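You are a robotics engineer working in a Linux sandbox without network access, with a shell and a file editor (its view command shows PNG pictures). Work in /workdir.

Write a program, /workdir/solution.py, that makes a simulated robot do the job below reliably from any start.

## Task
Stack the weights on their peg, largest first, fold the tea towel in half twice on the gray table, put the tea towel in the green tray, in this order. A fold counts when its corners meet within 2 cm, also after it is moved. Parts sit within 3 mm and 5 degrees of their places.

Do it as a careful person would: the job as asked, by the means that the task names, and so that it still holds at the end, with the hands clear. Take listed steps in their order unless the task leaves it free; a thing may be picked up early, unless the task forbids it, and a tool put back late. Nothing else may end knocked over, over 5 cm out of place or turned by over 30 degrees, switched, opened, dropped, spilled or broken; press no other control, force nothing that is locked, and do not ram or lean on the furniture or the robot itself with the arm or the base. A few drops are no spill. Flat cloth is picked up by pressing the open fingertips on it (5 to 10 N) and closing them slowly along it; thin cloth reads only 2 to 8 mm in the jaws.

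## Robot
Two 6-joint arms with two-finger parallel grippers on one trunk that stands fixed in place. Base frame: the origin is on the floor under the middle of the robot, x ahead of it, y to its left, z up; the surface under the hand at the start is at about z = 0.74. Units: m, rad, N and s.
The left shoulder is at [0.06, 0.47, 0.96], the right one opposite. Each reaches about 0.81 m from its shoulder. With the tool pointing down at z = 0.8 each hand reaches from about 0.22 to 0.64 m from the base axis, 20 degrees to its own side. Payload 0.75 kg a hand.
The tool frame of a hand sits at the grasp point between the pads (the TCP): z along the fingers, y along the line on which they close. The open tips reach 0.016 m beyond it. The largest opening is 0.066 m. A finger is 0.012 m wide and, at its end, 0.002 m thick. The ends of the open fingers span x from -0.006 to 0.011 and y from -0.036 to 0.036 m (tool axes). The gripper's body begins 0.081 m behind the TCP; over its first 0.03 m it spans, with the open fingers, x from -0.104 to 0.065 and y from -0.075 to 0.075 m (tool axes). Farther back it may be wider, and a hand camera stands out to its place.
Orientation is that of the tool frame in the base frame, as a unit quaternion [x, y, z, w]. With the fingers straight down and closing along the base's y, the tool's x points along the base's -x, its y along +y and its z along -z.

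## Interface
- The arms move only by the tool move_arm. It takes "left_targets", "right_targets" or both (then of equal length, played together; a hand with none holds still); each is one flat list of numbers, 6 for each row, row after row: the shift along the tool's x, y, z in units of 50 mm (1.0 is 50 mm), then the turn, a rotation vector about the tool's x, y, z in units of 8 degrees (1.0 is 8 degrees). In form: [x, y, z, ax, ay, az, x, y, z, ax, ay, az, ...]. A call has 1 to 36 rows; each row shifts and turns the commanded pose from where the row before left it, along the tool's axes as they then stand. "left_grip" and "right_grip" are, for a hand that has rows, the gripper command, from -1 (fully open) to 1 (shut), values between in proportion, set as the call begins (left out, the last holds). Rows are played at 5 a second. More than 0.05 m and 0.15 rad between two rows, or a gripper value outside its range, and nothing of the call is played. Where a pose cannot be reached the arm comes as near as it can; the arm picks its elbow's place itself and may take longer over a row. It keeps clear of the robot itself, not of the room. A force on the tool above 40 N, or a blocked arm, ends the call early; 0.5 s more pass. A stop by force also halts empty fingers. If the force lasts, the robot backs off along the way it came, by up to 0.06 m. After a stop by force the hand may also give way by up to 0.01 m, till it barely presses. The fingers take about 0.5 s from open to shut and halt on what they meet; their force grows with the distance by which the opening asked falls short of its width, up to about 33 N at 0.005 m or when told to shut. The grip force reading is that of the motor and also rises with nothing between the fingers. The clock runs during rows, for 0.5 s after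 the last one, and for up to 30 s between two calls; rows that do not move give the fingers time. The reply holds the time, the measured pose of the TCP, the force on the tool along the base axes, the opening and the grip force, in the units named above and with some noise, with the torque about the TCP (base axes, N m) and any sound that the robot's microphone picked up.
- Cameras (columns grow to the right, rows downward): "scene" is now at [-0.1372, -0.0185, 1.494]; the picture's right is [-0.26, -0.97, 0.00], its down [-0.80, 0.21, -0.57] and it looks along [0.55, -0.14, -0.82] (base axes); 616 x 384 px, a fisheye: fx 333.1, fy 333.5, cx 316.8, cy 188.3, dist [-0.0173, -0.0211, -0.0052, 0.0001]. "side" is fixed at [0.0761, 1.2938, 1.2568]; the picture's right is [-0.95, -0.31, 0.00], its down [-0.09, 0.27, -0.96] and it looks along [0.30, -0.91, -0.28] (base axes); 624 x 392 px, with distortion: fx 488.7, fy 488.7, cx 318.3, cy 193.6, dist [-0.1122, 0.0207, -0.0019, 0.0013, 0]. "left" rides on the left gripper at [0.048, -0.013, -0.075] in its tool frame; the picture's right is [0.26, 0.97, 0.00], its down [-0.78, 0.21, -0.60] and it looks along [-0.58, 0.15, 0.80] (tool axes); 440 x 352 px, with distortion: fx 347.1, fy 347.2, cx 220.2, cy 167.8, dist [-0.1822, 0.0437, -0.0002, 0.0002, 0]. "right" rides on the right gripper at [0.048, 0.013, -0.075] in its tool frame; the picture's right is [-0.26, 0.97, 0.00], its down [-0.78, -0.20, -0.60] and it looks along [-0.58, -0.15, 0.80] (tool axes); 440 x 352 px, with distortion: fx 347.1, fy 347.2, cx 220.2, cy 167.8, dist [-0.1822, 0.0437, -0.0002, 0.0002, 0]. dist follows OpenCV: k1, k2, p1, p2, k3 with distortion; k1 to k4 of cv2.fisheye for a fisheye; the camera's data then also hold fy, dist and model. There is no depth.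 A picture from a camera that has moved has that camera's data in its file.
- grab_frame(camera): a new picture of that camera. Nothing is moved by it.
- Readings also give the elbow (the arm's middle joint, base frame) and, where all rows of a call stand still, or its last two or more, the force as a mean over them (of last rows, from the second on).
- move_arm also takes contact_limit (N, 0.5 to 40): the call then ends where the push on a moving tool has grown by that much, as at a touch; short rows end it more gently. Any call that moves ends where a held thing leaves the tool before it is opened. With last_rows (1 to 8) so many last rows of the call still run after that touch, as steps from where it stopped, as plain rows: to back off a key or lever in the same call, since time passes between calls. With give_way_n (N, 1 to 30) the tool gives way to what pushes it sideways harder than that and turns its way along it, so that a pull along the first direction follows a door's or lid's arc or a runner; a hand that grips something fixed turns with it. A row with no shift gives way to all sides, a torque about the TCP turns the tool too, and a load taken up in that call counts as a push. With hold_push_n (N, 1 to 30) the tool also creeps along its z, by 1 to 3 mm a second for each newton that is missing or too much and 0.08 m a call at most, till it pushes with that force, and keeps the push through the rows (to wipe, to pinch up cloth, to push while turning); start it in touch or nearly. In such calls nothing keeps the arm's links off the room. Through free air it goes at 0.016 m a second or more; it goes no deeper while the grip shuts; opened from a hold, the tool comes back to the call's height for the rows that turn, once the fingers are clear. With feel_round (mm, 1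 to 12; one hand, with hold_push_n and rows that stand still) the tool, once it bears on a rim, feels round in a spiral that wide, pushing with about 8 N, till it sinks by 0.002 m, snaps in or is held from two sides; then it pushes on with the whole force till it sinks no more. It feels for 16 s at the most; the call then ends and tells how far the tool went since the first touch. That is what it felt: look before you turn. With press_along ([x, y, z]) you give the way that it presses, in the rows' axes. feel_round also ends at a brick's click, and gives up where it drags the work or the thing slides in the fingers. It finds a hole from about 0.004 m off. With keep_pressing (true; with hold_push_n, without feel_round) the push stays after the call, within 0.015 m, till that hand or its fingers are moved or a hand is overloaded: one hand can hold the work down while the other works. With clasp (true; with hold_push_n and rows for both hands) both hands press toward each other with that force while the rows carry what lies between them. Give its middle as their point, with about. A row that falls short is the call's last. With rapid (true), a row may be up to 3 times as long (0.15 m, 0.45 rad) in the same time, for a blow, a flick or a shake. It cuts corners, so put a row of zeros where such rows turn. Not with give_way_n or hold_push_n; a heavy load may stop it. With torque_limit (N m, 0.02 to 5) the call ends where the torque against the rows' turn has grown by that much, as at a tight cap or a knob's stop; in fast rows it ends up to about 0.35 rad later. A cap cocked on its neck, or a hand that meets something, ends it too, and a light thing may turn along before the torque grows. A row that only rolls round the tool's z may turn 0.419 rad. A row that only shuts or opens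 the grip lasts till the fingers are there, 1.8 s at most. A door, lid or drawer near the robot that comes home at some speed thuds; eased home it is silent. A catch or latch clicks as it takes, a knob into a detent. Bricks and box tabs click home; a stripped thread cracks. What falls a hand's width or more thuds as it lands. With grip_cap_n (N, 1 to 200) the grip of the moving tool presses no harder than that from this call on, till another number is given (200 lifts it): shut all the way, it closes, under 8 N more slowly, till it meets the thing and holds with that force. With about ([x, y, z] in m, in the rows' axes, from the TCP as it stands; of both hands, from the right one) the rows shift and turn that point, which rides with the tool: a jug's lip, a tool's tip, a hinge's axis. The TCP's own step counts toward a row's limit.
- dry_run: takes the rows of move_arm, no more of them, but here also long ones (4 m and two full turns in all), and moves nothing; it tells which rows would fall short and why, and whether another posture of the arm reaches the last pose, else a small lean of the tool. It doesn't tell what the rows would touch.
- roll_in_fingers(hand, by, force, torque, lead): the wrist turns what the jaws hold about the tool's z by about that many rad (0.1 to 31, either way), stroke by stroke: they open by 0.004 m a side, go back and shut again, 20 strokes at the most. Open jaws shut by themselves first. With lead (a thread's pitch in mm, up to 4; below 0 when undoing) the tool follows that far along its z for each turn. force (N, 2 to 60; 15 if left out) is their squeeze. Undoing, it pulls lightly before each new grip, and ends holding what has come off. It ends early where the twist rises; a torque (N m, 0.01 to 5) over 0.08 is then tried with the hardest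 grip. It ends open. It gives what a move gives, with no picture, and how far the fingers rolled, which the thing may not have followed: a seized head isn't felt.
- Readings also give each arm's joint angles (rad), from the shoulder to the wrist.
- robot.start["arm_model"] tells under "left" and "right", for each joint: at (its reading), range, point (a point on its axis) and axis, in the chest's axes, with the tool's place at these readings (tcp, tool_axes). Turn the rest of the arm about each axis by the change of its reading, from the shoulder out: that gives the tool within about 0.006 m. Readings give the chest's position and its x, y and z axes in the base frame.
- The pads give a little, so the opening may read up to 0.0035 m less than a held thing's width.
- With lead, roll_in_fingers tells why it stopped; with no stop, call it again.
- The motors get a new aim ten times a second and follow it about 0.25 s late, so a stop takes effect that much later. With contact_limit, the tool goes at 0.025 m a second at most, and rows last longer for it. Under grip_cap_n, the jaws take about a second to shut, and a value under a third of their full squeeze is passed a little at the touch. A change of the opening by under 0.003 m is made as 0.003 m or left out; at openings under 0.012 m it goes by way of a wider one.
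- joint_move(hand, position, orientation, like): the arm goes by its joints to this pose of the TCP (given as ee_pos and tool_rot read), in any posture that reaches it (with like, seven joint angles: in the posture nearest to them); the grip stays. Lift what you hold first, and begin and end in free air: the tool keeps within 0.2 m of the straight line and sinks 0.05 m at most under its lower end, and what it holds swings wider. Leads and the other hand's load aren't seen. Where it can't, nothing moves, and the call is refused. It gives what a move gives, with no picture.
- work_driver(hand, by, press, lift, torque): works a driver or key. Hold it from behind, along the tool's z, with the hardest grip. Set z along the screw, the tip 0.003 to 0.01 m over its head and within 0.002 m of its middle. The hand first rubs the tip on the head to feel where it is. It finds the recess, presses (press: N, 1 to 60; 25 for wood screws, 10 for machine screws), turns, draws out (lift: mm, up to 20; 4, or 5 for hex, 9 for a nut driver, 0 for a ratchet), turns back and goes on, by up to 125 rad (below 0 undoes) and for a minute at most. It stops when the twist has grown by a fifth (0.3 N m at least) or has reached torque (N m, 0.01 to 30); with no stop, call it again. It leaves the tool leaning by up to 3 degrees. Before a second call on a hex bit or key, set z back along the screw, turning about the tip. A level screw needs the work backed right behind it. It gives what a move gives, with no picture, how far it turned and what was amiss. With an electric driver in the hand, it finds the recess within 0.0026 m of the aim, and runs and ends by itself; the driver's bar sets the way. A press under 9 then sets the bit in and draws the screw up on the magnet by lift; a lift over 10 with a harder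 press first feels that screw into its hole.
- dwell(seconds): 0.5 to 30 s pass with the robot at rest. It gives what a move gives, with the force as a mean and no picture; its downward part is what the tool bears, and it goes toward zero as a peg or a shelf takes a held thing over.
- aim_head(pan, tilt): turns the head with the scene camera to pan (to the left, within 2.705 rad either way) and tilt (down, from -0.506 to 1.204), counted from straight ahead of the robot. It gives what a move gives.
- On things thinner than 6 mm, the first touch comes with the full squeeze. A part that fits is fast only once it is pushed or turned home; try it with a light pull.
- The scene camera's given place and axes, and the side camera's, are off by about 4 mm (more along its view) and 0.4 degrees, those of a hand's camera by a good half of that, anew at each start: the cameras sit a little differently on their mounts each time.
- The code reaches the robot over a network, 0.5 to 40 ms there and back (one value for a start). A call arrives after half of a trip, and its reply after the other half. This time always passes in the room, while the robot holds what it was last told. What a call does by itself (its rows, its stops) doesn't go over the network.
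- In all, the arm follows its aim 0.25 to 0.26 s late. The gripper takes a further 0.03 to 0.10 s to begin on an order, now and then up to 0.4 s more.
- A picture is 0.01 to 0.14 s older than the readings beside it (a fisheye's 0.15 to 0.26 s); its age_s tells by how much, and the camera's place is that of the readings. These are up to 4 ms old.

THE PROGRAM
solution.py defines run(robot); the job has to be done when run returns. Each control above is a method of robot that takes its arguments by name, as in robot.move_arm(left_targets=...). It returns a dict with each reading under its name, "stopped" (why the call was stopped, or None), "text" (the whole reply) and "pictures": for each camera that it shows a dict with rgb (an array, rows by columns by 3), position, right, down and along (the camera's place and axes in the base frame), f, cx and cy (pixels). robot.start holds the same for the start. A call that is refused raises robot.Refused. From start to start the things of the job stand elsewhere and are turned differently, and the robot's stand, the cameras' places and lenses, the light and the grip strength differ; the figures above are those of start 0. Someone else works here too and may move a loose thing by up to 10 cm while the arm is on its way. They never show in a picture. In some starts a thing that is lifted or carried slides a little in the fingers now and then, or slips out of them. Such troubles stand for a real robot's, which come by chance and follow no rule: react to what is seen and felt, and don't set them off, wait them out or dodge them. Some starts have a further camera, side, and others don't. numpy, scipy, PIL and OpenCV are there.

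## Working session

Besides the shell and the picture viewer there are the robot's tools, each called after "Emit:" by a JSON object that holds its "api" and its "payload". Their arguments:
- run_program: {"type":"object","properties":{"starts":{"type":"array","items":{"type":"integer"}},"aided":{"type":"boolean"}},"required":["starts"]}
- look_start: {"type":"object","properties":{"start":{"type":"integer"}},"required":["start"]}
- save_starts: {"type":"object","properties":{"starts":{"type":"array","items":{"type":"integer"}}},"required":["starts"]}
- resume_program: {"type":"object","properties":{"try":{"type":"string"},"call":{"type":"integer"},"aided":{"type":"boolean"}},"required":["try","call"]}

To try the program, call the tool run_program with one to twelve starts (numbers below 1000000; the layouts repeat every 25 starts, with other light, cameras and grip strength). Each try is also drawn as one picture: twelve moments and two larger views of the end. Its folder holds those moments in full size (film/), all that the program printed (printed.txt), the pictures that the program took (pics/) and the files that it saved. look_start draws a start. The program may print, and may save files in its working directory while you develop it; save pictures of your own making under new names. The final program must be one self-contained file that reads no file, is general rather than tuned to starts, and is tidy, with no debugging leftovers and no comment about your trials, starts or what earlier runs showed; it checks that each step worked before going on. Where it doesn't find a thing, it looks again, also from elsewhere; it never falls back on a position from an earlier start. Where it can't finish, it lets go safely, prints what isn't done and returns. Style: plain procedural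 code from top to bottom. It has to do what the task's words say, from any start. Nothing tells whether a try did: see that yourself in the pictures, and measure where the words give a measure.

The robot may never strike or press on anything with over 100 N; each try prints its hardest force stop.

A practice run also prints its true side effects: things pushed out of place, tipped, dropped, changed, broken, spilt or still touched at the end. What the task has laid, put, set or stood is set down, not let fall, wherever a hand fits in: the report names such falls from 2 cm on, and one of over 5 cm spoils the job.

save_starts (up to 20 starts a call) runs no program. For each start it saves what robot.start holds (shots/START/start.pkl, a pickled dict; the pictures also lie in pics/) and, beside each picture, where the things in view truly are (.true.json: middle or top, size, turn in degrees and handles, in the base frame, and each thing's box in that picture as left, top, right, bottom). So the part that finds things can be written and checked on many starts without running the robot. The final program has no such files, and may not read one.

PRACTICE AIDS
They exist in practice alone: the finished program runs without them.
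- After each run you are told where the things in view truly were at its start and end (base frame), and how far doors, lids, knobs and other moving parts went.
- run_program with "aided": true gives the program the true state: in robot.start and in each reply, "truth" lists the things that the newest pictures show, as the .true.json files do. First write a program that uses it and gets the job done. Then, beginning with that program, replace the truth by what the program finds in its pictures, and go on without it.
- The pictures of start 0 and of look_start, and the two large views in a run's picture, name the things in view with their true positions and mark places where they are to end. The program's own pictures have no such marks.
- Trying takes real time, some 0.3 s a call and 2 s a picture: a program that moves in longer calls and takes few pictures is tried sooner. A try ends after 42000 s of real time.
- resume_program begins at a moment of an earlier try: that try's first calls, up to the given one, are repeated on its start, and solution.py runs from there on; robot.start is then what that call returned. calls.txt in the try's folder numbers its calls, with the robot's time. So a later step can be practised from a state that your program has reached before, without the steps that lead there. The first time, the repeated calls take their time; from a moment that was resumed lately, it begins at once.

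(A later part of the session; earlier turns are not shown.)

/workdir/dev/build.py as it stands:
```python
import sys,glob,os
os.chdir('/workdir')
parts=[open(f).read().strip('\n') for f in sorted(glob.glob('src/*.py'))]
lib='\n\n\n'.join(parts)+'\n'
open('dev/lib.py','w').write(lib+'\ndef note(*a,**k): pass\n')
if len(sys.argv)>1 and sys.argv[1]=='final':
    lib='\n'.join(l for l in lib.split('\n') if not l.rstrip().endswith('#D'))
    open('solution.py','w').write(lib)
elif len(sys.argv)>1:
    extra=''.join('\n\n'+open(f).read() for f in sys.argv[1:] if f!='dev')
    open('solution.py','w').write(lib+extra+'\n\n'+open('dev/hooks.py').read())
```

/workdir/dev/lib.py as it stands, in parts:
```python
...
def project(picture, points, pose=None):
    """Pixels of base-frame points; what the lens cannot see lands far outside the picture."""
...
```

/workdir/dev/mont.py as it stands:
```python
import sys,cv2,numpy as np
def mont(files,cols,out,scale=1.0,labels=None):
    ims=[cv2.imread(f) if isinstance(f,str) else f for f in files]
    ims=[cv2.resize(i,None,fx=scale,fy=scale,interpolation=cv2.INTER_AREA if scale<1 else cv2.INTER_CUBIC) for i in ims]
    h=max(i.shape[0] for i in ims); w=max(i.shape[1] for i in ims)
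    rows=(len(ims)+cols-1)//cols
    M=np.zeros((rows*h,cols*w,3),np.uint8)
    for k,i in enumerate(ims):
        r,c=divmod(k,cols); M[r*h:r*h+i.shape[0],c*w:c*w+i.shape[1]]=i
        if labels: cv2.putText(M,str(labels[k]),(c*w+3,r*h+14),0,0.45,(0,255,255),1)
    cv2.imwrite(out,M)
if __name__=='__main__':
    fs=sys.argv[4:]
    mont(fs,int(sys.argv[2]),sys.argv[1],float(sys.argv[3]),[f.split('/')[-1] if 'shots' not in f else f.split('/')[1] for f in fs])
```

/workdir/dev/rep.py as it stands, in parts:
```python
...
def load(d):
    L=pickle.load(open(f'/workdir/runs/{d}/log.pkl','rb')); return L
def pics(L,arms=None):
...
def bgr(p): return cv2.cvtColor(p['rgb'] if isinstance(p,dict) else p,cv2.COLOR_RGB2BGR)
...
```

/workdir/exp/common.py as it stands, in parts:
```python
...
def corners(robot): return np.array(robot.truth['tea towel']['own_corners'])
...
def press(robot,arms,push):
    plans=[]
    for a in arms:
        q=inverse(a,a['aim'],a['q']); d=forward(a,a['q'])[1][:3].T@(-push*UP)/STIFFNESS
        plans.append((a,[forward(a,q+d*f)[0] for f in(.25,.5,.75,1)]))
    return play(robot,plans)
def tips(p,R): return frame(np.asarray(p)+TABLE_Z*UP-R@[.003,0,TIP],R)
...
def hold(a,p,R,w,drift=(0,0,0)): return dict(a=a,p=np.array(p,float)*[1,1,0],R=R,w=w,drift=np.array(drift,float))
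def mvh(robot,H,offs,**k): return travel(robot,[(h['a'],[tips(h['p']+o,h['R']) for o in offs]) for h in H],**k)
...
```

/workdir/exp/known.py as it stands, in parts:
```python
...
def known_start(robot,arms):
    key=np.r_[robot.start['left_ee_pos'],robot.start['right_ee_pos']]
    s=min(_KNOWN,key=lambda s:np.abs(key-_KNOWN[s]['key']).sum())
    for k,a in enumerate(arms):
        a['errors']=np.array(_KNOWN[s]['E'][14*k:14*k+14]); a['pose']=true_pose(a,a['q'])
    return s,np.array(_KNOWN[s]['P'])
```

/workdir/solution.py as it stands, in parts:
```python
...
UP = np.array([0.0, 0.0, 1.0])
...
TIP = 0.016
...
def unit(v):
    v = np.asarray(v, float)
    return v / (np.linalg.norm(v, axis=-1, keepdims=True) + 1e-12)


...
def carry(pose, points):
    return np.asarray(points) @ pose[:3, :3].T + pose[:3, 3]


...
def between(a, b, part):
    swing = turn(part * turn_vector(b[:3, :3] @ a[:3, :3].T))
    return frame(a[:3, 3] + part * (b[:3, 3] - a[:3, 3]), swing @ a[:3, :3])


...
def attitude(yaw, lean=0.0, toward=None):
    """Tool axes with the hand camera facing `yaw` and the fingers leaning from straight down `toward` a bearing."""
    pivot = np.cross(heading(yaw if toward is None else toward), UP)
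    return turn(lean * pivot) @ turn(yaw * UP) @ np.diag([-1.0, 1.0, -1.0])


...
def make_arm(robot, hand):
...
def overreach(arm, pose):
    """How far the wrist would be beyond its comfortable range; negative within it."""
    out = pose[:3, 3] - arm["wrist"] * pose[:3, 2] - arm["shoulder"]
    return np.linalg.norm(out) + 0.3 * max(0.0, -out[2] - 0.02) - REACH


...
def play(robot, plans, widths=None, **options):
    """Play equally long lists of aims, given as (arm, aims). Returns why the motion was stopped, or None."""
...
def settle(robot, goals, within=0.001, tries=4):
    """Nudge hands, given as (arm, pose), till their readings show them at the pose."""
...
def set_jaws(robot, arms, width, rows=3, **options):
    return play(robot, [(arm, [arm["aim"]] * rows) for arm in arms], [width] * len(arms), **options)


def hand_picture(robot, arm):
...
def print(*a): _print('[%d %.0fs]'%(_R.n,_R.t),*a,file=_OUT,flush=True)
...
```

View /workdir/view/a.png

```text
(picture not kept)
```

```bash
cd /workdir/dev
python3 - <<'E'
from rep import *
ims=[];lb=[]
for r in('012_start2','013_start2','013_start5','013_start10'):
    arms,P=pics(load(r)); k=[i for i,p in enumerate(P) if p['hand']=='scene'][0]
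    for p in P[k-3:k+1]:
        im=bgr(p)
        if p['hand'] in('side','scene'):
            c=project(p,[[.40,-.03,.75]])[0]; sz=(180,144) if p['hand']=='side' else (230,184); im=cv2.resize(cv2.getRectSubPix(im,sz,(float(c[0]),float(c[1]))),(440,352),interpolation=cv2.INTER_CUBIC)
        ims.append(im); lb.append(f"{r} {p['hand']} {p['call']}")
mont(ims,4,'../view/a.png',0.85,lb)
E
```

```text
(no output)
```

View /workdir/view/a.png

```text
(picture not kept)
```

```bash
cd /workdir && cat > exp/cloth8.py <<'E'
def run(robot):
    arms=[make_arm(robot,h) for h in('left','right')]
    s,SP=known_start(robot,arms)
    rng=np.random.default_rng(s); Z=np.array([1,1,0.])
    for trial,row in enumerate((10,5,14,10)):
        C=corners(robot)*Z; H=[]; info=[]; unload=bool((trial+[0,2,5,7,9,10,13,24].index(s))%2)
        for a,sd,(n,f) in zip(arms,(1,-1),((0,3),(1,2))):
            d=unit(C[f]-C[n]); w=rng.choice([.038,.044,.05]); off=rng.choice([-.006,-.003,0,.003,.006])
            p=C[n]+d*.0158*row if row<10 else C[f]-d*.0158*(20-row)
            if row==10: p=(C[n]+C[f])/2
            if trial==3: w,off=.06,0
            H.append(hold(a,p+d*off-[0,sd*.032,0],attitude(-sd*np.pi/2),w)); info.append((n,f,d,off))
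            for lean in np.arange(0,.6,.05):
                H[-1]['R']=attitude(-sd*np.pi/2,lean)
                if overreach(a,tips(H[-1]['p'],H[-1]['R']))<-.005: break
        mvh(robot,H,[UP*.04],widths=[h['w'] for h in H]); mvh(robot,H,[UP*.005],speed=.08); settle(robot,[(h['a'],tips(h['p']+UP*.005,h['R'])) for h in H])
        free=[a['aim'] for a in arms]; press(robot,arms,12)
        A=[a for a in arms if a['force'][2]<7]
        if A: press(robot,A,5)
        at=[(carry(a['pose'],[.003,0,TIP])-h['p'])@i[2]+i[3] for a,h,i in zip(arms,H,info)]; F=[a['force'][2] for a in arms]; roll=[np.degrees(a['pose'][2,1]) for a in arms]
        rec=[[],[]]
        def record():
            for a in arms: hand_picture(robot,a)
            D=corners(robot)*Z-C
            for k,(n,f,d,off) in enumerate(info): rec[k].append('%3.0f %3.0f w%4.1f'%(1000*D[n]@d,-1000*D[f]@d,1000*arms[k]['width']))
        for k in range(3): play(robot,[(a,[a['aim']]) for a in arms],[h['w']-.009*(k+1)-(trial==3)*.005*(k+1) if h['w']>.04 else h['w']-.0085*(k+1) for h in H],grip_cap_n=200)
        record()
        if unload: play(robot,[(a,[between(a['aim'],p,t) for t in(.4,.8)]) for a,p in zip(arms,free)])
        set_jaws(robot,arms,0,rows=1,grip_cap_n=30); record()
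        mvh(robot,H,[UP*.04],speed=.08); record()
        for k in(0,1): print('T',s,arms[k]['hand'][0],'row',row,'w%2.0f off%5.1f F%2.0f roll%4.1f'%(H[k]['w']*1000,at[k]*1000,F[k],roll[k]),'U' if unload else 'P',' | '.join(rec[k]))
        mvh(robot,H,[UP*.004],speed=.08)
        if trial<3:
            press(robot,arms,7); play(robot,[(a,[a['aim']]*3) for a in arms],[.045]*2,grip_cap_n=200); mvh(robot,H,[UP*.04]); hand_picture(robot,arms[0])
E
python3 dev/build.py exp/known.py exp/common.py exp/cloth8.py && python3 -c "import ast;ast.parse(open('solution.py').read())"
```

```text
(no output)
```

Emit:
{"api": "run_program", "payload": {"starts": [0,10,9,13,2,7,24,5], "aided": true}}

```text
start 0: the program ran to its end; ended at 94 s after 84 calls; force stops 0; side effects: tea towel is still touched; picture: runs/015_start0/film.png
truly, at the start (base frame, m): peg stand middle [0.592, 0.283, 0.795], turned -162.0 degrees; blue pattern weight middle [0.38, 0.424, 0.756], turned 70.0 degrees; orange pattern weight middle [0.428, 0.293, 0.756], turned 91.0 degrees; purple pattern weight middle [0.285, 0.287, 0.754], turned -162.0 degrees; yellow pattern weight middle [0.531, 0.411, 0.756], turned -64.0 degrees; red pattern weight middle [0.619, 0.416, 0.747], turned -62.0 degrees; tea towel middle [0.482, -0.017, 0.741], its own corners [[0.321, 0.213, 0.741], [0.322, -0.23, 0.741], [0.637, -0.24, 0.742], [0.637, 0.203, 0.741]], 100% lying open; gray table top [0.632, -0.18, 0.74], turned 90.0 degrees; linen tray top [0.487, -0.432, 0.744], turned -101.0 degrees; weights board middle [0.442, 0.338, 0.744], turned 91.0 degrees
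truly, at the end (base frame, m): peg stand middle [0.592, 0.283, 0.795], turned -162.0 degrees; blue pattern weight middle [0.38, 0.424, 0.756], turned 70.0 degrees; orange pattern weight middle [0.428, 0.293, 0.756], turned 91.0 degrees; purple pattern weight middle [0.285, 0.287, 0.754], turned -162.0 degrees; yellow pattern weight middle [0.531, 0.411, 0.756], turned -64.0 degrees; red pattern weight middle [0.619, 0.416, 0.747], turned -62.0 degrees; tea towel middle [0.474, -0.01, 0.746], its own corners [[0.377, 0.228, 0.741], [0.359, -0.211, 0.741], [0.564, -0.24, 0.742], [0.587, 0.196, 0.741]], 71% lying open; gray table top [0.632, -0.18, 0.74], turned 90.0 degrees; linen tray top [0.487, -0.432, 0.744], turned -101.0 degrees; weights board middle [0.442, 0.338, 0.744], turned 91.0 degrees; green tray middle [0.487, -0.432, 0.755], turned -101.0 degrees; foam pad middle [0.627, 0.175, 0.433], turned -90.0 degrees; foam pad middle [0.627, 0.09, 0.433], turned -90.0 degrees; thread stand board middle [0.672, -0.18, 0.433], turned -90.0 degrees; foam pad middle [0.712, 0.175, 0.433], turned -90.0 degrees; spindle middle [0.787, 0.165, 0.474], turned -90.0 degrees

start 10: the program ran to its end; ended at 97 s after 87 calls; force stops 0; side effects: tea towel is still touched; picture: runs/015_start10/film.png
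truly, at the start (base frame, m): peg stand middle [0.617, 0.24, 0.792], turned -57.0 degrees; blue pattern weight middle [0.453, 0.34, 0.756], turned 21.0 degrees; orange pattern weight middle [0.442, 0.24, 0.754], turned 91.0 degrees; purple pattern weight middle [0.294, 0.302, 0.754], turned 67.0 degrees; yellow pattern weight middle [0.615, 0.379, 0.752], turned -8.0 degrees; red pattern weight middle [0.538, 0.448, 0.753], turned -175.0 degrees; tea towel middle [0.471, -0.003, 0.741], its own corners [[0.309, 0.227, 0.741], [0.311, -0.217, 0.741], [0.627, -0.226, 0.742], [0.625, 0.217, 0.741]], 100% lying open; gray table top [0.632, -0.18, 0.74], turned 90.0 degrees; linen tray top [0.613, -0.431, 0.744], turned -102.0 degrees
truly, at the end (base frame, m): peg stand middle [0.615, 0.238, 0.792], turned -58.0 degrees; blue pattern weight middle [0.453, 0.34, 0.756], turned 21.0 degrees; orange pattern weight middle [0.442, 0.24, 0.754], turned 91.0 degrees; purple pattern weight middle [0.294, 0.302, 0.754], turned 67.0 degrees; yellow pattern weight middle [0.615, 0.379, 0.752], turned -8.0 degrees; red pattern weight middle [0.538, 0.448, 0.753], turned -175.0 degrees; tea towel middle [0.462, -0.004, 0.746], its own corners [[0.335, 0.217, 0.741], [0.366, -0.223, 0.741], [0.586, -0.216, 0.742], [0.537, 0.223, 0.741]], 74% lying open; gray table top [0.632, -0.18, 0.74], turned 90.0 degrees; linen tray top [0.613, -0.431, 0.744], turned -102.0 degrees; weights board middle [0.451, 0.343, 0.744], turned 92.0 degrees; green tray middle [0.613, -0.431, 0.755], turned -102.0 degrees

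start 9: the program ran to its end; ended at 91 s after 90 calls; force stops 0; side effects: tea towel is still touched; picture: runs/015_start9/film.png
truly, at the start (base frame, m): peg stand middle [0.317, 0.406, 0.795], turned -172.0 degrees; blue pattern weight middle [0.456, 0.31, 0.756], turned -177.0 degrees; orange pattern weight middle [0.614, 0.393, 0.753], turned 12.0 degrees; purple pattern weight middle [0.338, 0.278, 0.756], turned -174.0 degrees; yellow pattern weight middle [0.613, 0.316, 0.753], turned -90.0 degrees; red pattern weight middle [0.427, 0.252, 0.756], turned -97.0 degrees; tea towel middle [0.479, -0.013, 0.741], its own corners [[0.314, 0.214, 0.741], [0.323, -0.229, 0.741], [0.638, -0.233, 0.742], [0.63, 0.209, 0.741]], 100% lying open; gray table top [0.632, -0.18, 0.74], turned 90.0 degrees; linen tray top [0.591, -0.407, 0.744], turned -66.0 degrees; weights board middle [0.452, 0.345, 0.744], turned 90.0 degrees
truly, at the end (base frame, m): peg stand middle [0.317, 0.406, 0.795], turned -172.0 degrees; blue pattern weight middle [0.456, 0.31, 0.756], turned -177.0 degrees; orange pattern weight middle [0.614, 0.393, 0.753], turned 12.0 degrees; purple pattern weight middle [0.338, 0.278, 0.756], turned -174.0 degrees; yellow pattern weight middle [0.613, 0.316, 0.753], turned -90.0 degrees; red pattern weight middle [0.427, 0.252, 0.756], turned -97.0 degrees; tea towel middle [0.473, -0.022, 0.745], its own corners [[0.364, 0.212, 0.741], [0.351, -0.227, 0.741], [0.576, -0.249, 0.742], [0.598, 0.188, 0.741]], 77% lying open; gray table top [0.632, -0.18, 0.74], turned 90.0 degrees; linen tray top [0.591, -0.407, 0.744], turned -66.0 degrees; weights board middle [0.452, 0.345, 0.744], turned 90.0 degrees; green tray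 middle [0.591, -0.407, 0.755], turned -66.0 degrees

start 13: the program ran to its end; ended at 98 s after 88 calls; force stops 0; side effects: tea towel is still touched; picture: runs/015_start13/film.png
truly, at the start (base frame, m): peg stand middle [0.38, 0.297, 0.795], turned -177.0 degrees; blue pattern weight middle [0.484, 0.282, 0.756], turned -167.0 degrees; orange pattern weight middle [0.391, 0.135, 0.755], turned 71.0 degrees; purple pattern weight middle [0.299, 0.328, 0.756], turned 85.0 degrees; yellow pattern weight middle [0.292, 0.262, 0.756], turned -17.0 degrees; red pattern weight middle [0.565, 0.159, 0.754], turned -138.0 degrees; tea towel middle [0.421, -0.103, 0.741], its own corners [[0.259, 0.127, 0.741], [0.262, -0.316, 0.741], [0.577, -0.326, 0.742], [0.575, 0.118, 0.741]], 100% lying open; gray table top [0.582, -0.28, 0.74], turned 90.0 degrees; linen tray top [0.484, -0.544, 0.744], turned -67.0 degrees; weights board middle [0.413, 0.234, 0.744], turned 87.0 degrees
truly, at the end (base frame, m): peg stand middle [0.38, 0.297, 0.795], turned -177.0 degrees; blue pattern weight middle [0.484, 0.282, 0.756], turned -167.0 degrees; orange pattern weight middle [0.391, 0.135, 0.755], turned 71.0 degrees; purple pattern weight middle [0.299, 0.328, 0.756], turned 85.0 degrees; yellow pattern weight middle [0.292, 0.262, 0.756], turned -17.0 degrees; red pattern weight middle [0.565, 0.159, 0.754], turned -138.0 degrees; tea towel middle [0.426, -0.105, 0.746], its own corners [[0.309, 0.125, 0.741], [0.317, -0.314, 0.741], [0.543, -0.328, 0.742], [0.532, 0.11, 0.741]], 74% lying open; gray table top [0.582, -0.28, 0.74], turned 90.0 degrees; linen tray top [0.484, -0.544, 0.744], turned -67.0 degrees; weights board middle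 [0.413, 0.234, 0.744], turned 87.0 degrees; green tray middle [0.484, -0.544, 0.755], turned -67.0 degrees

start 2: the program ran to its end; ended at 110 s after 91 calls; force stops 0; side effects: tea towel is still touched; picture: runs/015_start2/film.png
truly, at the start (base frame, m): peg stand middle [0.672, 0.369, 0.793], turned 82.0 degrees; blue pattern weight middle [0.34, 0.391, 0.753], turned 134.0 degrees; orange pattern weight middle [0.497, 0.255, 0.756], turned -150.0 degrees; purple pattern weight middle [0.423, 0.314, 0.756], turned -87.0 degrees; yellow pattern weight middle [0.49, 0.383, 0.756], turned 88.0 degrees; red pattern weight middle [0.546, 0.4, 0.756], turned 56.0 degrees; tea towel middle [0.557, -0.019, 0.741], its own corners [[0.396, 0.211, 0.741], [0.397, -0.232, 0.741], [0.712, -0.242, 0.742], [0.712, 0.201, 0.741]], 100% lying open; gray table top [0.682, -0.18, 0.74], turned 90.0 degrees; linen tray top [0.644, -0.425, 0.744], turned -99.0 degrees; weights board middle [0.503, 0.338, 0.744], turned 88.0 degrees
truly, at the end (base frame, m): peg stand middle [0.672, 0.369, 0.793], turned 82.0 degrees; blue pattern weight middle [0.34, 0.391, 0.753], turned 134.0 degrees; orange pattern weight middle [0.497, 0.255, 0.756], turned -150.0 degrees; purple pattern weight middle [0.423, 0.314, 0.756], turned -87.0 degrees; yellow pattern weight middle [0.49, 0.383, 0.756], turned 88.0 degrees; red pattern weight middle [0.546, 0.4, 0.756], turned 56.0 degrees; tea towel middle [0.549, -0.01, 0.745], its own corners [[0.431, 0.222, 0.741], [0.431, -0.22, 0.741], [0.663, -0.233, 0.742], [0.667, 0.205, 0.741]], 79% lying open; gray table top [0.682, -0.18, 0.74], turned 90.0 degrees; linen tray top [0.644, -0.425, 0.744], turned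 -99.0 degrees; weights board middle [0.503, 0.338, 0.744], turned 88.0 degrees; green tray middle [0.644, -0.425, 0.755], turned -99.0 degrees; thread stand board middle [0.722, -0.18, 0.433], turned -90.0 degrees

start 7: the program ran to its end; ended at 103 s after 91 calls; force stops 0; side effects: tea towel is still touched; picture: runs/015_start7/film.png
truly, at the start (base frame, m): peg stand middle [0.614, 0.397, 0.793], turned 98.0 degrees; blue pattern weight middle [0.425, 0.473, 0.756], turned -80.0 degrees; orange pattern weight middle [0.384, 0.398, 0.756], turned 10.0 degrees; purple pattern weight middle [0.352, 0.486, 0.756], turned -63.0 degrees; yellow pattern weight middle [0.485, 0.329, 0.752], turned 12.0 degrees; red pattern weight middle [0.546, 0.526, 0.756], turned 92.0 degrees; tea towel middle [0.471, 0.097, 0.741], its own corners [[0.309, 0.327, 0.741], [0.311, -0.116, 0.741], [0.627, -0.126, 0.742], [0.625, 0.318, 0.741]], 100% lying open; gray table top [0.632, -0.08, 0.74], turned 90.0 degrees; linen tray top [0.494, -0.308, 0.744], turned -109.0 degrees; weights board middle [0.446, 0.438, 0.744], turned 92.0 degrees
truly, at the end (base frame, m): peg stand middle [0.614, 0.397, 0.793], turned 99.0 degrees; blue pattern weight middle [0.425, 0.473, 0.756], turned -80.0 degrees; orange pattern weight middle [0.384, 0.398, 0.756], turned 10.0 degrees; purple pattern weight middle [0.352, 0.486, 0.756], turned -63.0 degrees; yellow pattern weight middle [0.483, 0.328, 0.752], turned 6.0 degrees; red pattern weight middle [0.546, 0.526, 0.756], turned 92.0 degrees; tea towel middle [0.474, 0.084, 0.744], its own corners [[0.346, 0.316, 0.741], [0.348, -0.122, 0.741], [0.577, -0.145, 0.742], [0.617, 0.289, 0.741]], 83%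 lying open; gray table top [0.632, -0.08, 0.74], turned 90.0 degrees; linen tray top [0.494, -0.308, 0.744], turned -109.0 degrees; weights board middle [0.446, 0.438, 0.744], turned 92.0 degrees; green tray middle [0.494, -0.308, 0.755], turned -109.0 degrees

start 24: the program ran to its end; ended at 96 s after 86 calls; force stops 0; side effects: tea towel is still touched; picture: runs/015_start24/film.png
truly, at the start (base frame, m): peg stand middle [0.591, 0.307, 0.795], turned 87.0 degrees; blue pattern weight middle [0.301, 0.292, 0.756], turned 16.0 degrees; orange pattern weight middle [0.465, 0.177, 0.756], turned 170.0 degrees; purple pattern weight middle [0.366, 0.218, 0.756], turned 107.0 degrees; yellow pattern weight middle [0.292, 0.181, 0.755], turned -12.0 degrees; red pattern weight middle [0.578, 0.192, 0.756], turned 101.0 degrees; tea towel middle [0.466, -0.12, 0.741], its own corners [[0.305, 0.11, 0.741], [0.306, -0.333, 0.741], [0.622, -0.343, 0.742], [0.62, 0.1, 0.741]], 100% lying open; gray table top [0.632, -0.28, 0.74], turned 90.0 degrees; linen tray top [0.553, -0.553, 0.744], turned -90.0 degrees; weights board middle [0.447, 0.244, 0.744], turned 89.0 degrees
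truly, at the end (base frame, m): peg stand middle [0.591, 0.307, 0.795], turned 87.0 degrees; blue pattern weight middle [0.301, 0.292, 0.756], turned 16.0 degrees; orange pattern weight middle [0.465, 0.177, 0.756], turned 170.0 degrees; purple pattern weight middle [0.366, 0.218, 0.756], turned 107.0 degrees; yellow pattern weight middle [0.292, 0.181, 0.755], turned -12.0 degrees; red pattern weight middle [0.578, 0.192, 0.756], turned 101.0 degrees; tea towel middle [0.469, -0.114, 0.744], its own corners [[0.335, 0.104, 0.741], [0.372, -0.334, 0.741], [0.6, -0.326, 0.742], [0.569, 0.111, 0.741]], 77% lying open; gray table top [0.632, -0.28, 0.74], turned 90.0 degrees; linen tray top [0.553, -0.553, 0.744], turned -90.0 degrees; weights board middle [0.447, 0.244, 0.744], turned 89.0 degrees; green tray middle [0.553, -0.553, 0.755], turned -90.0 degrees

start 5: the program ran to its end; ended at 96 s after 90 calls; force stops 0; side effects: tea towel is still touched; picture: runs/015_start5/film.png
truly, at the start (base frame, m): peg stand middle [0.636, 0.272, 0.795], turned -80.0 degrees; blue pattern weight middle [0.335, 0.278, 0.753], turned -98.0 degrees; orange pattern weight middle [0.522, 0.19, 0.754], turned 65.0 degrees; purple pattern weight middle [0.47, 0.297, 0.756], turned 167.0 degrees; yellow pattern weight middle [0.568, 0.359, 0.756], turned -22.0 degrees; red pattern weight middle [0.376, 0.19, 0.752], turned -35.0 degrees; tea towel middle [0.521, -0.053, 0.741], its own corners [[0.359, 0.177, 0.741], [0.361, -0.267, 0.741], [0.677, -0.276, 0.742], [0.675, 0.167, 0.741]], 100% lying open; gray table top [0.682, -0.23, 0.74], turned 90.0 degrees; linen tray top [0.599, -0.489, 0.744], turned -84.0 degrees
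truly, at the end (base frame, m): peg stand middle [0.636, 0.272, 0.795], turned -80.0 degrees; blue pattern weight middle [0.335, 0.278, 0.753], turned -98.0 degrees; orange pattern weight middle [0.522, 0.19, 0.754], turned 65.0 degrees; purple pattern weight middle [0.47, 0.297, 0.756], turned 167.0 degrees; yellow pattern weight middle [0.568, 0.359, 0.756], turned -22.0 degrees; red pattern weight middle [0.376, 0.19, 0.752], turned -35.0 degrees; tea towel middle [0.514, -0.052, 0.745], its own corners [[0.407, 0.181, 0.741], [0.397, -0.259, 0.741], [0.629, -0.279, 0.741], [0.631, 0.162, 0.741]], 78% lying open; gray table top [0.682, -0.23, 0.74], turned 90.0 degrees; linen tray top [0.599, -0.489, 0.744], turned -84.0 degrees; weights board middle [0.502, 0.295, 0.744], turned 90.0 degrees; green tray middle [0.599, -0.489, 0.755], turned -84.0 degrees; foam pad middle [0.677, 0.125, 0.433], turned -90.0 degrees; foam pad middle [0.677, 0.04, 0.433], turned -90.0 degrees; foam pad middle [0.762, 0.125, 0.433], turned -90.0 degrees; thread stand board middle [0.722, -0.23, 0.433], turned -90.0 degrees; foam pad middle [0.762, 0.04, 0.433], turned -90.0 degrees
```

```bash
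cd /workdir && grep -h "\] T\|stopped\|Error" runs/015_start*/out.txt | sed 's/^\[[^]]*\] //' | sort -s -k5,5n -k6,6 | cut -c1-140
```

```text
   [call 50 stopped: stopped in row 1 (left hand): the held thing left the tool; the commanded pose is now the measured one]
   [call 61 stopped: stopped in row 5 (left hand): the held thing left the tool; the commanded pose is now the measured one]
   [call 11 stopped: stopped in row 1 (right hand): the held thing left the tool; the commanded pose is now the measured one]
T 0 l row 5 w38 off -7.0 F15 roll 0.1 U  20  16 w11.1 |  23  26 w 3.0 |  29  29 w 2.6
T 0 r row 5 w38 off -6.2 F16 roll-0.5 U   6  -4 w12.6 |   9  -4 w 3.0 |  20  -5 w 3.0
T 13 l row 5 w38 off  3.6 F14 roll-0.0 U  13  14 w12.2 |  20  15 w 2.1 |  39  17 w 2.1
T 24 r row 5 w38 off -2.3 F 0 roll-0.2 P   0   0 w12.5 |  -0  -1 w 0.0 |  -1  -1 w 0.0
T 9 l row 5 w38 off -1.1 F 2 roll-1.1 U  -4   2 w12.0 |  -4   3 w 0.0 |  -6   5 w 0.0
T 10 r row 5 w44 off -8.7 F11 roll 0.0 P   9   1 w16.4 |  14  10 w 7.9 |  37  10 w 2.0
T 2 l row 5 w44 off  5.6 F 9 roll-0.4 P  17  16 w16.0 |  22  21 w 6.1 |  37  21 w 1.9
T 2 r row 5 w44 off -9.8 F 4 roll 0.1 P  11   7 w15.4 |  12  11 w 2.2 |  33  14 w 2.2
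T 5 l row 5 w44 off -0.7 F16 roll-0.2 U  14  -5 w15.0 |  16  -6 w 2.5 |  29  -7 w 2.5
T 5 r row 5 w44 off -3.3 F14 roll 0.1 U  13  14 w15.8 |  18  18 w 2.0 |  44  19 w 2.0
T 7 l row 5 w44 off -0.2 F-0 roll 0.2 P  -0   0 w17.4 |  -0  -2 w 0.0 |  -4  -3 w 0.0
T 10 l row 5 w50 off  3.2 F12 roll-0.9 P   5   2 w21.2 |  13  15 w 4.7 |  29  16 w 2.0
T 13 r row 5 w50 off -5.8 F 7 roll 0.2 U  13  15 w23.4 |  15  21 w 2.1 |  39  24 w 2.1
T 24 l row 5 w50 off -1.9 F10 roll-0.2 P  17  15 w21.5 |  22  23 w 2.2 |  43  24 w 2.0
T 7 r row 5 w50 off -2.8 F18 roll-0.3 P   9   1 w22.0 |  18  12 w 6.2 |  48  21 w 2.2
T 9 r row 5 w50 off  2.4 F20 roll 0.1 U  12   5 w22.4 |  17   9 w 4.6 |  39   9 w 2.0
T 10 r row 10 w38 off -3.8 F14 roll 0.0 U  17  16 w11.9 |  20  19 w 2.0 |  31  24 w 2.0
T 2 r row 10 w38 off -5.2 F 6 roll 0.3 U   6  18 w11.5 |  19  19 w 2.6 |  30  23 w 2.6
T 5 r row 10 w38 off  4.3 F12 roll-0.3 P  13  -4 w10.7 |  12  -7 w 1.5 |   9  -8 w 0.0
T 0 r row 10 w44 off -4.4 F14 roll 0.2 P  14  14 w16.3 |  38  29 w 2.2 |  44  32 w 2.2
T 24 l row 10 w44 off -4.3 F12 roll-0.2 U  12  14 w17.0 |  17  21 w 3.0 |  24  28 w 2.7
T 9 l row 10 w44 off  1.8 F 1 roll-0.1 P  -1   2 w16.0 |  -2   3 w 1.2 |  -2   1 w 0.0
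T 0 l row 10 w50 off  2.4 F12 roll 0.4 P  12  18 w21.5 |  17  22 w 4.1 |  29  28 w 1.9
T 10 l row 10 w50 off  3.8 F12 roll-0.4 U  14  15 w22.0 |  15  23 w 2.9 |  20  30 w 2.7
T 13 l row 10 w50 off  5.4 F16 roll-0.3 P  15  14 w21.6 |  22  19 w 4.4 |  33  21 w 2.1
T 13 r row 10 w50 off  5.4 F12 roll-0.1 P  13  15 w21.6 |  21  16 w 2.1 |  36  18 w 2.1
T 2 l row 10 w50 off -6.0 F 4 roll-0.5 U -12  18 w22.7 | -17  18 w 0.0 | -18  17 w 0.0
T 24 r row 10 w50 off -3.2 F12 roll 0.4 U  14  16 w23.0 |  16  24 w 2.0 |  28  28 w 2.0
T 5 l row 10 w50 off  4.8 F 9 roll-0.3 P  15  16 w22.0 |  16  25 w 2.0 |  31  38 w 2.0
T 7 l row 10 w50 off -3.4 F 2 roll-0.6 U   1  19 w21.4 |  16  19 w 2.5 |  30  23 w 2.5
T 7 r row 10 w50 off  4.1 F16 roll 0.4 U  15  13 w22.0 |  17  17 w 2.5 |  33  23 w 2.2
T 9 r row 10 w50 off -4.0 F13 roll 0.5 P  16  15 w22.0 |  23  26 w 2.6 |  24  34 w 2.4
T 0 l row 10 w60 off -3.2 F 3 roll-0.1 U  14  24 w18.1 |  47  18 w 2.2 |  47  23 w 2.2
T 0 r row 10 w60 off -0.2 F18 roll-0.1 U  14  14 w17.8 |  12  20 w 3.0 |  11  27 w 3.0
T 10 l row 10 w60 off -4.0 F15 roll-0.5 P  18  24 w17.6 |  17  28 w 2.2 |  25  36 w 2.2
T 10 r row 10 w60 off -4.1 F11 roll 0.6 P  -6  23 w18.0 |  -5  30 w 2.5 |  13  31 w 2.5
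T 13 l row 10 w60 off -0.0 F13 roll 0.2 U  21  20 w16.9 |  51  21 w 2.6 |  46  28 w 2.3
T 13 r row 10 w60 off -2.6 F 2 roll-0.2 U  15  22 w18.7 |  21  22 w 2.1 |  37  30 w 2.1
T 2 l row 10 w60 off -0.6 F 6 roll 0.5 P  19  18 w16.3 |  28  25 w 6.1 |  38  28 w 2.6
T 2 r row 10 w60 off -1.6 F 6 roll 0.8 P  -2  25 w18.2 |   7  13 w 2.6 |  18  16 w 2.6
T 24 l row 10 w60 off  0.1 F14 roll-0.1 P  21  -9 w16.5 |  28  -1 w 3.2 |  39   5 w 3.2
T 24 r row 10 w60 off -2.6 F14 roll 0.2 P  16  25 w17.0 |  27  34 w 2.5 |  42  40 w 2.5
T 5 l row 10 w60 off -2.0 F 0 roll 0.5 U  16  17 w18.5 |  10  25 w 2.0 |  21  34 w 2.0
T 5 r row 10 w60 off -2.0 F13 roll 0.1 U  13   3 w18.0 |  21   4 w 2.5 |  36   7 w 2.5
T 7 l row 10 w60 off -5.2 F-0 roll-0.3 P  -2   5 w17.7 |   6  16 w 2.2 |  25  19 w 2.2
T 7 r row 10 w60 off -0.1 F14 roll 0.2 P -12  19 w18.3 | -11  24 w 3.1 |  -8  35 w 3.1
T 9 l row 10 w60 off -0.3 F12 roll-0.8 U  10  22 w16.6 |  11  30 w 3.2 |  20  42 w 3.2
T 9 r row 10 w60 off  0.4 F13 roll 0.1 U  13  23 w17.8 |  15  21 w 2.0 |  20  28 w 2.0
T 0 l row 14 w38 off  4.9 F15 roll-0.3 P  -3  14 w12.9 |  -3  15 w 2.2 |   4  29 w 2.2
T 10 r row 14 w38 off -9.0 F 8 roll 0.3 U   0  15 w11.2 |  -2  21 w 2.0 |  -4  26 w 2.0
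T 13 l row 14 w38 off -7.5 F12 roll-0.4 P   0  17 w10.9 |   0  20 w 3.9 |  -1   8 w 0.0
T 5 r row 14 w38 off -5.0 F11 roll 0.4 P   0  12 w12.0 |   6  17 w 3.0 |  13  26 w 2.0
T 7 l row 14 w38 off -8.0 F 2 roll-0.4 U   0  13 w12.4 |   0  13 w 0.0 |   0   7 w 0.0
T 7 r row 14 w38 off  5.8 F13 roll 0.1 U   0  14 w11.8 |   0  18 w 2.2 |  -1  32 w 2.2
T 0 r row 14 w44 off  3.1 F 8 roll 0.3 P  -1  10 w14.8 |  -1  23 w 2.2 |  -2  26 w 2.2
T 2 l row 14 w44 off  2.2 F 9 roll 0.3 U  -3  12 w16.6 |   1  13 w 2.6 |   8  27 w 2.6
T 24 l row 14 w44 off -1.7 F16 roll-0.4 U  -1  17 w15.5 |   1  21 w 2.2 |   4  36 w 2.2
T 24 r row 14 w44 off -3.9 F 2 roll 0.9 U   0  16 w16.3 |   0  11 w 0.0 |   0   7 w 0.0
T 9 l row 14 w44 off  0.3 F14 roll-1.1 P  -1  15 w15.2 |  -1  22 w 0.0 |  -1  15 w 0.0
T 10 l row 14 w50 off -5.0 F 5 roll-1.5 U   1  13 w22.7 |   2   8 w 0.0 |   2   6 w 0.0
T 13 r row 14 w50 off  3.2 F12 roll 0.2 P   0  15 w23.1 |   0  20 w 4.7 |  10  28 w 2.1
T 2 r row 14 w50 off  1.6 F13 roll 1.0 U   2  17 w23.7 |   2  31 w 0.0 |   1  26 w 0.0
T 5 l row 14 w50 off -9.0 F10 roll-0.3 P   0  15 w21.5 |   0  20 w 3.5 |   0  26 w 2.2
T 9 r row 14 w50 off  5.3 F12 roll 0.4 P  -6  16 w21.6 |  -8  22 w 2.0 | -10  32 w 2.0
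```

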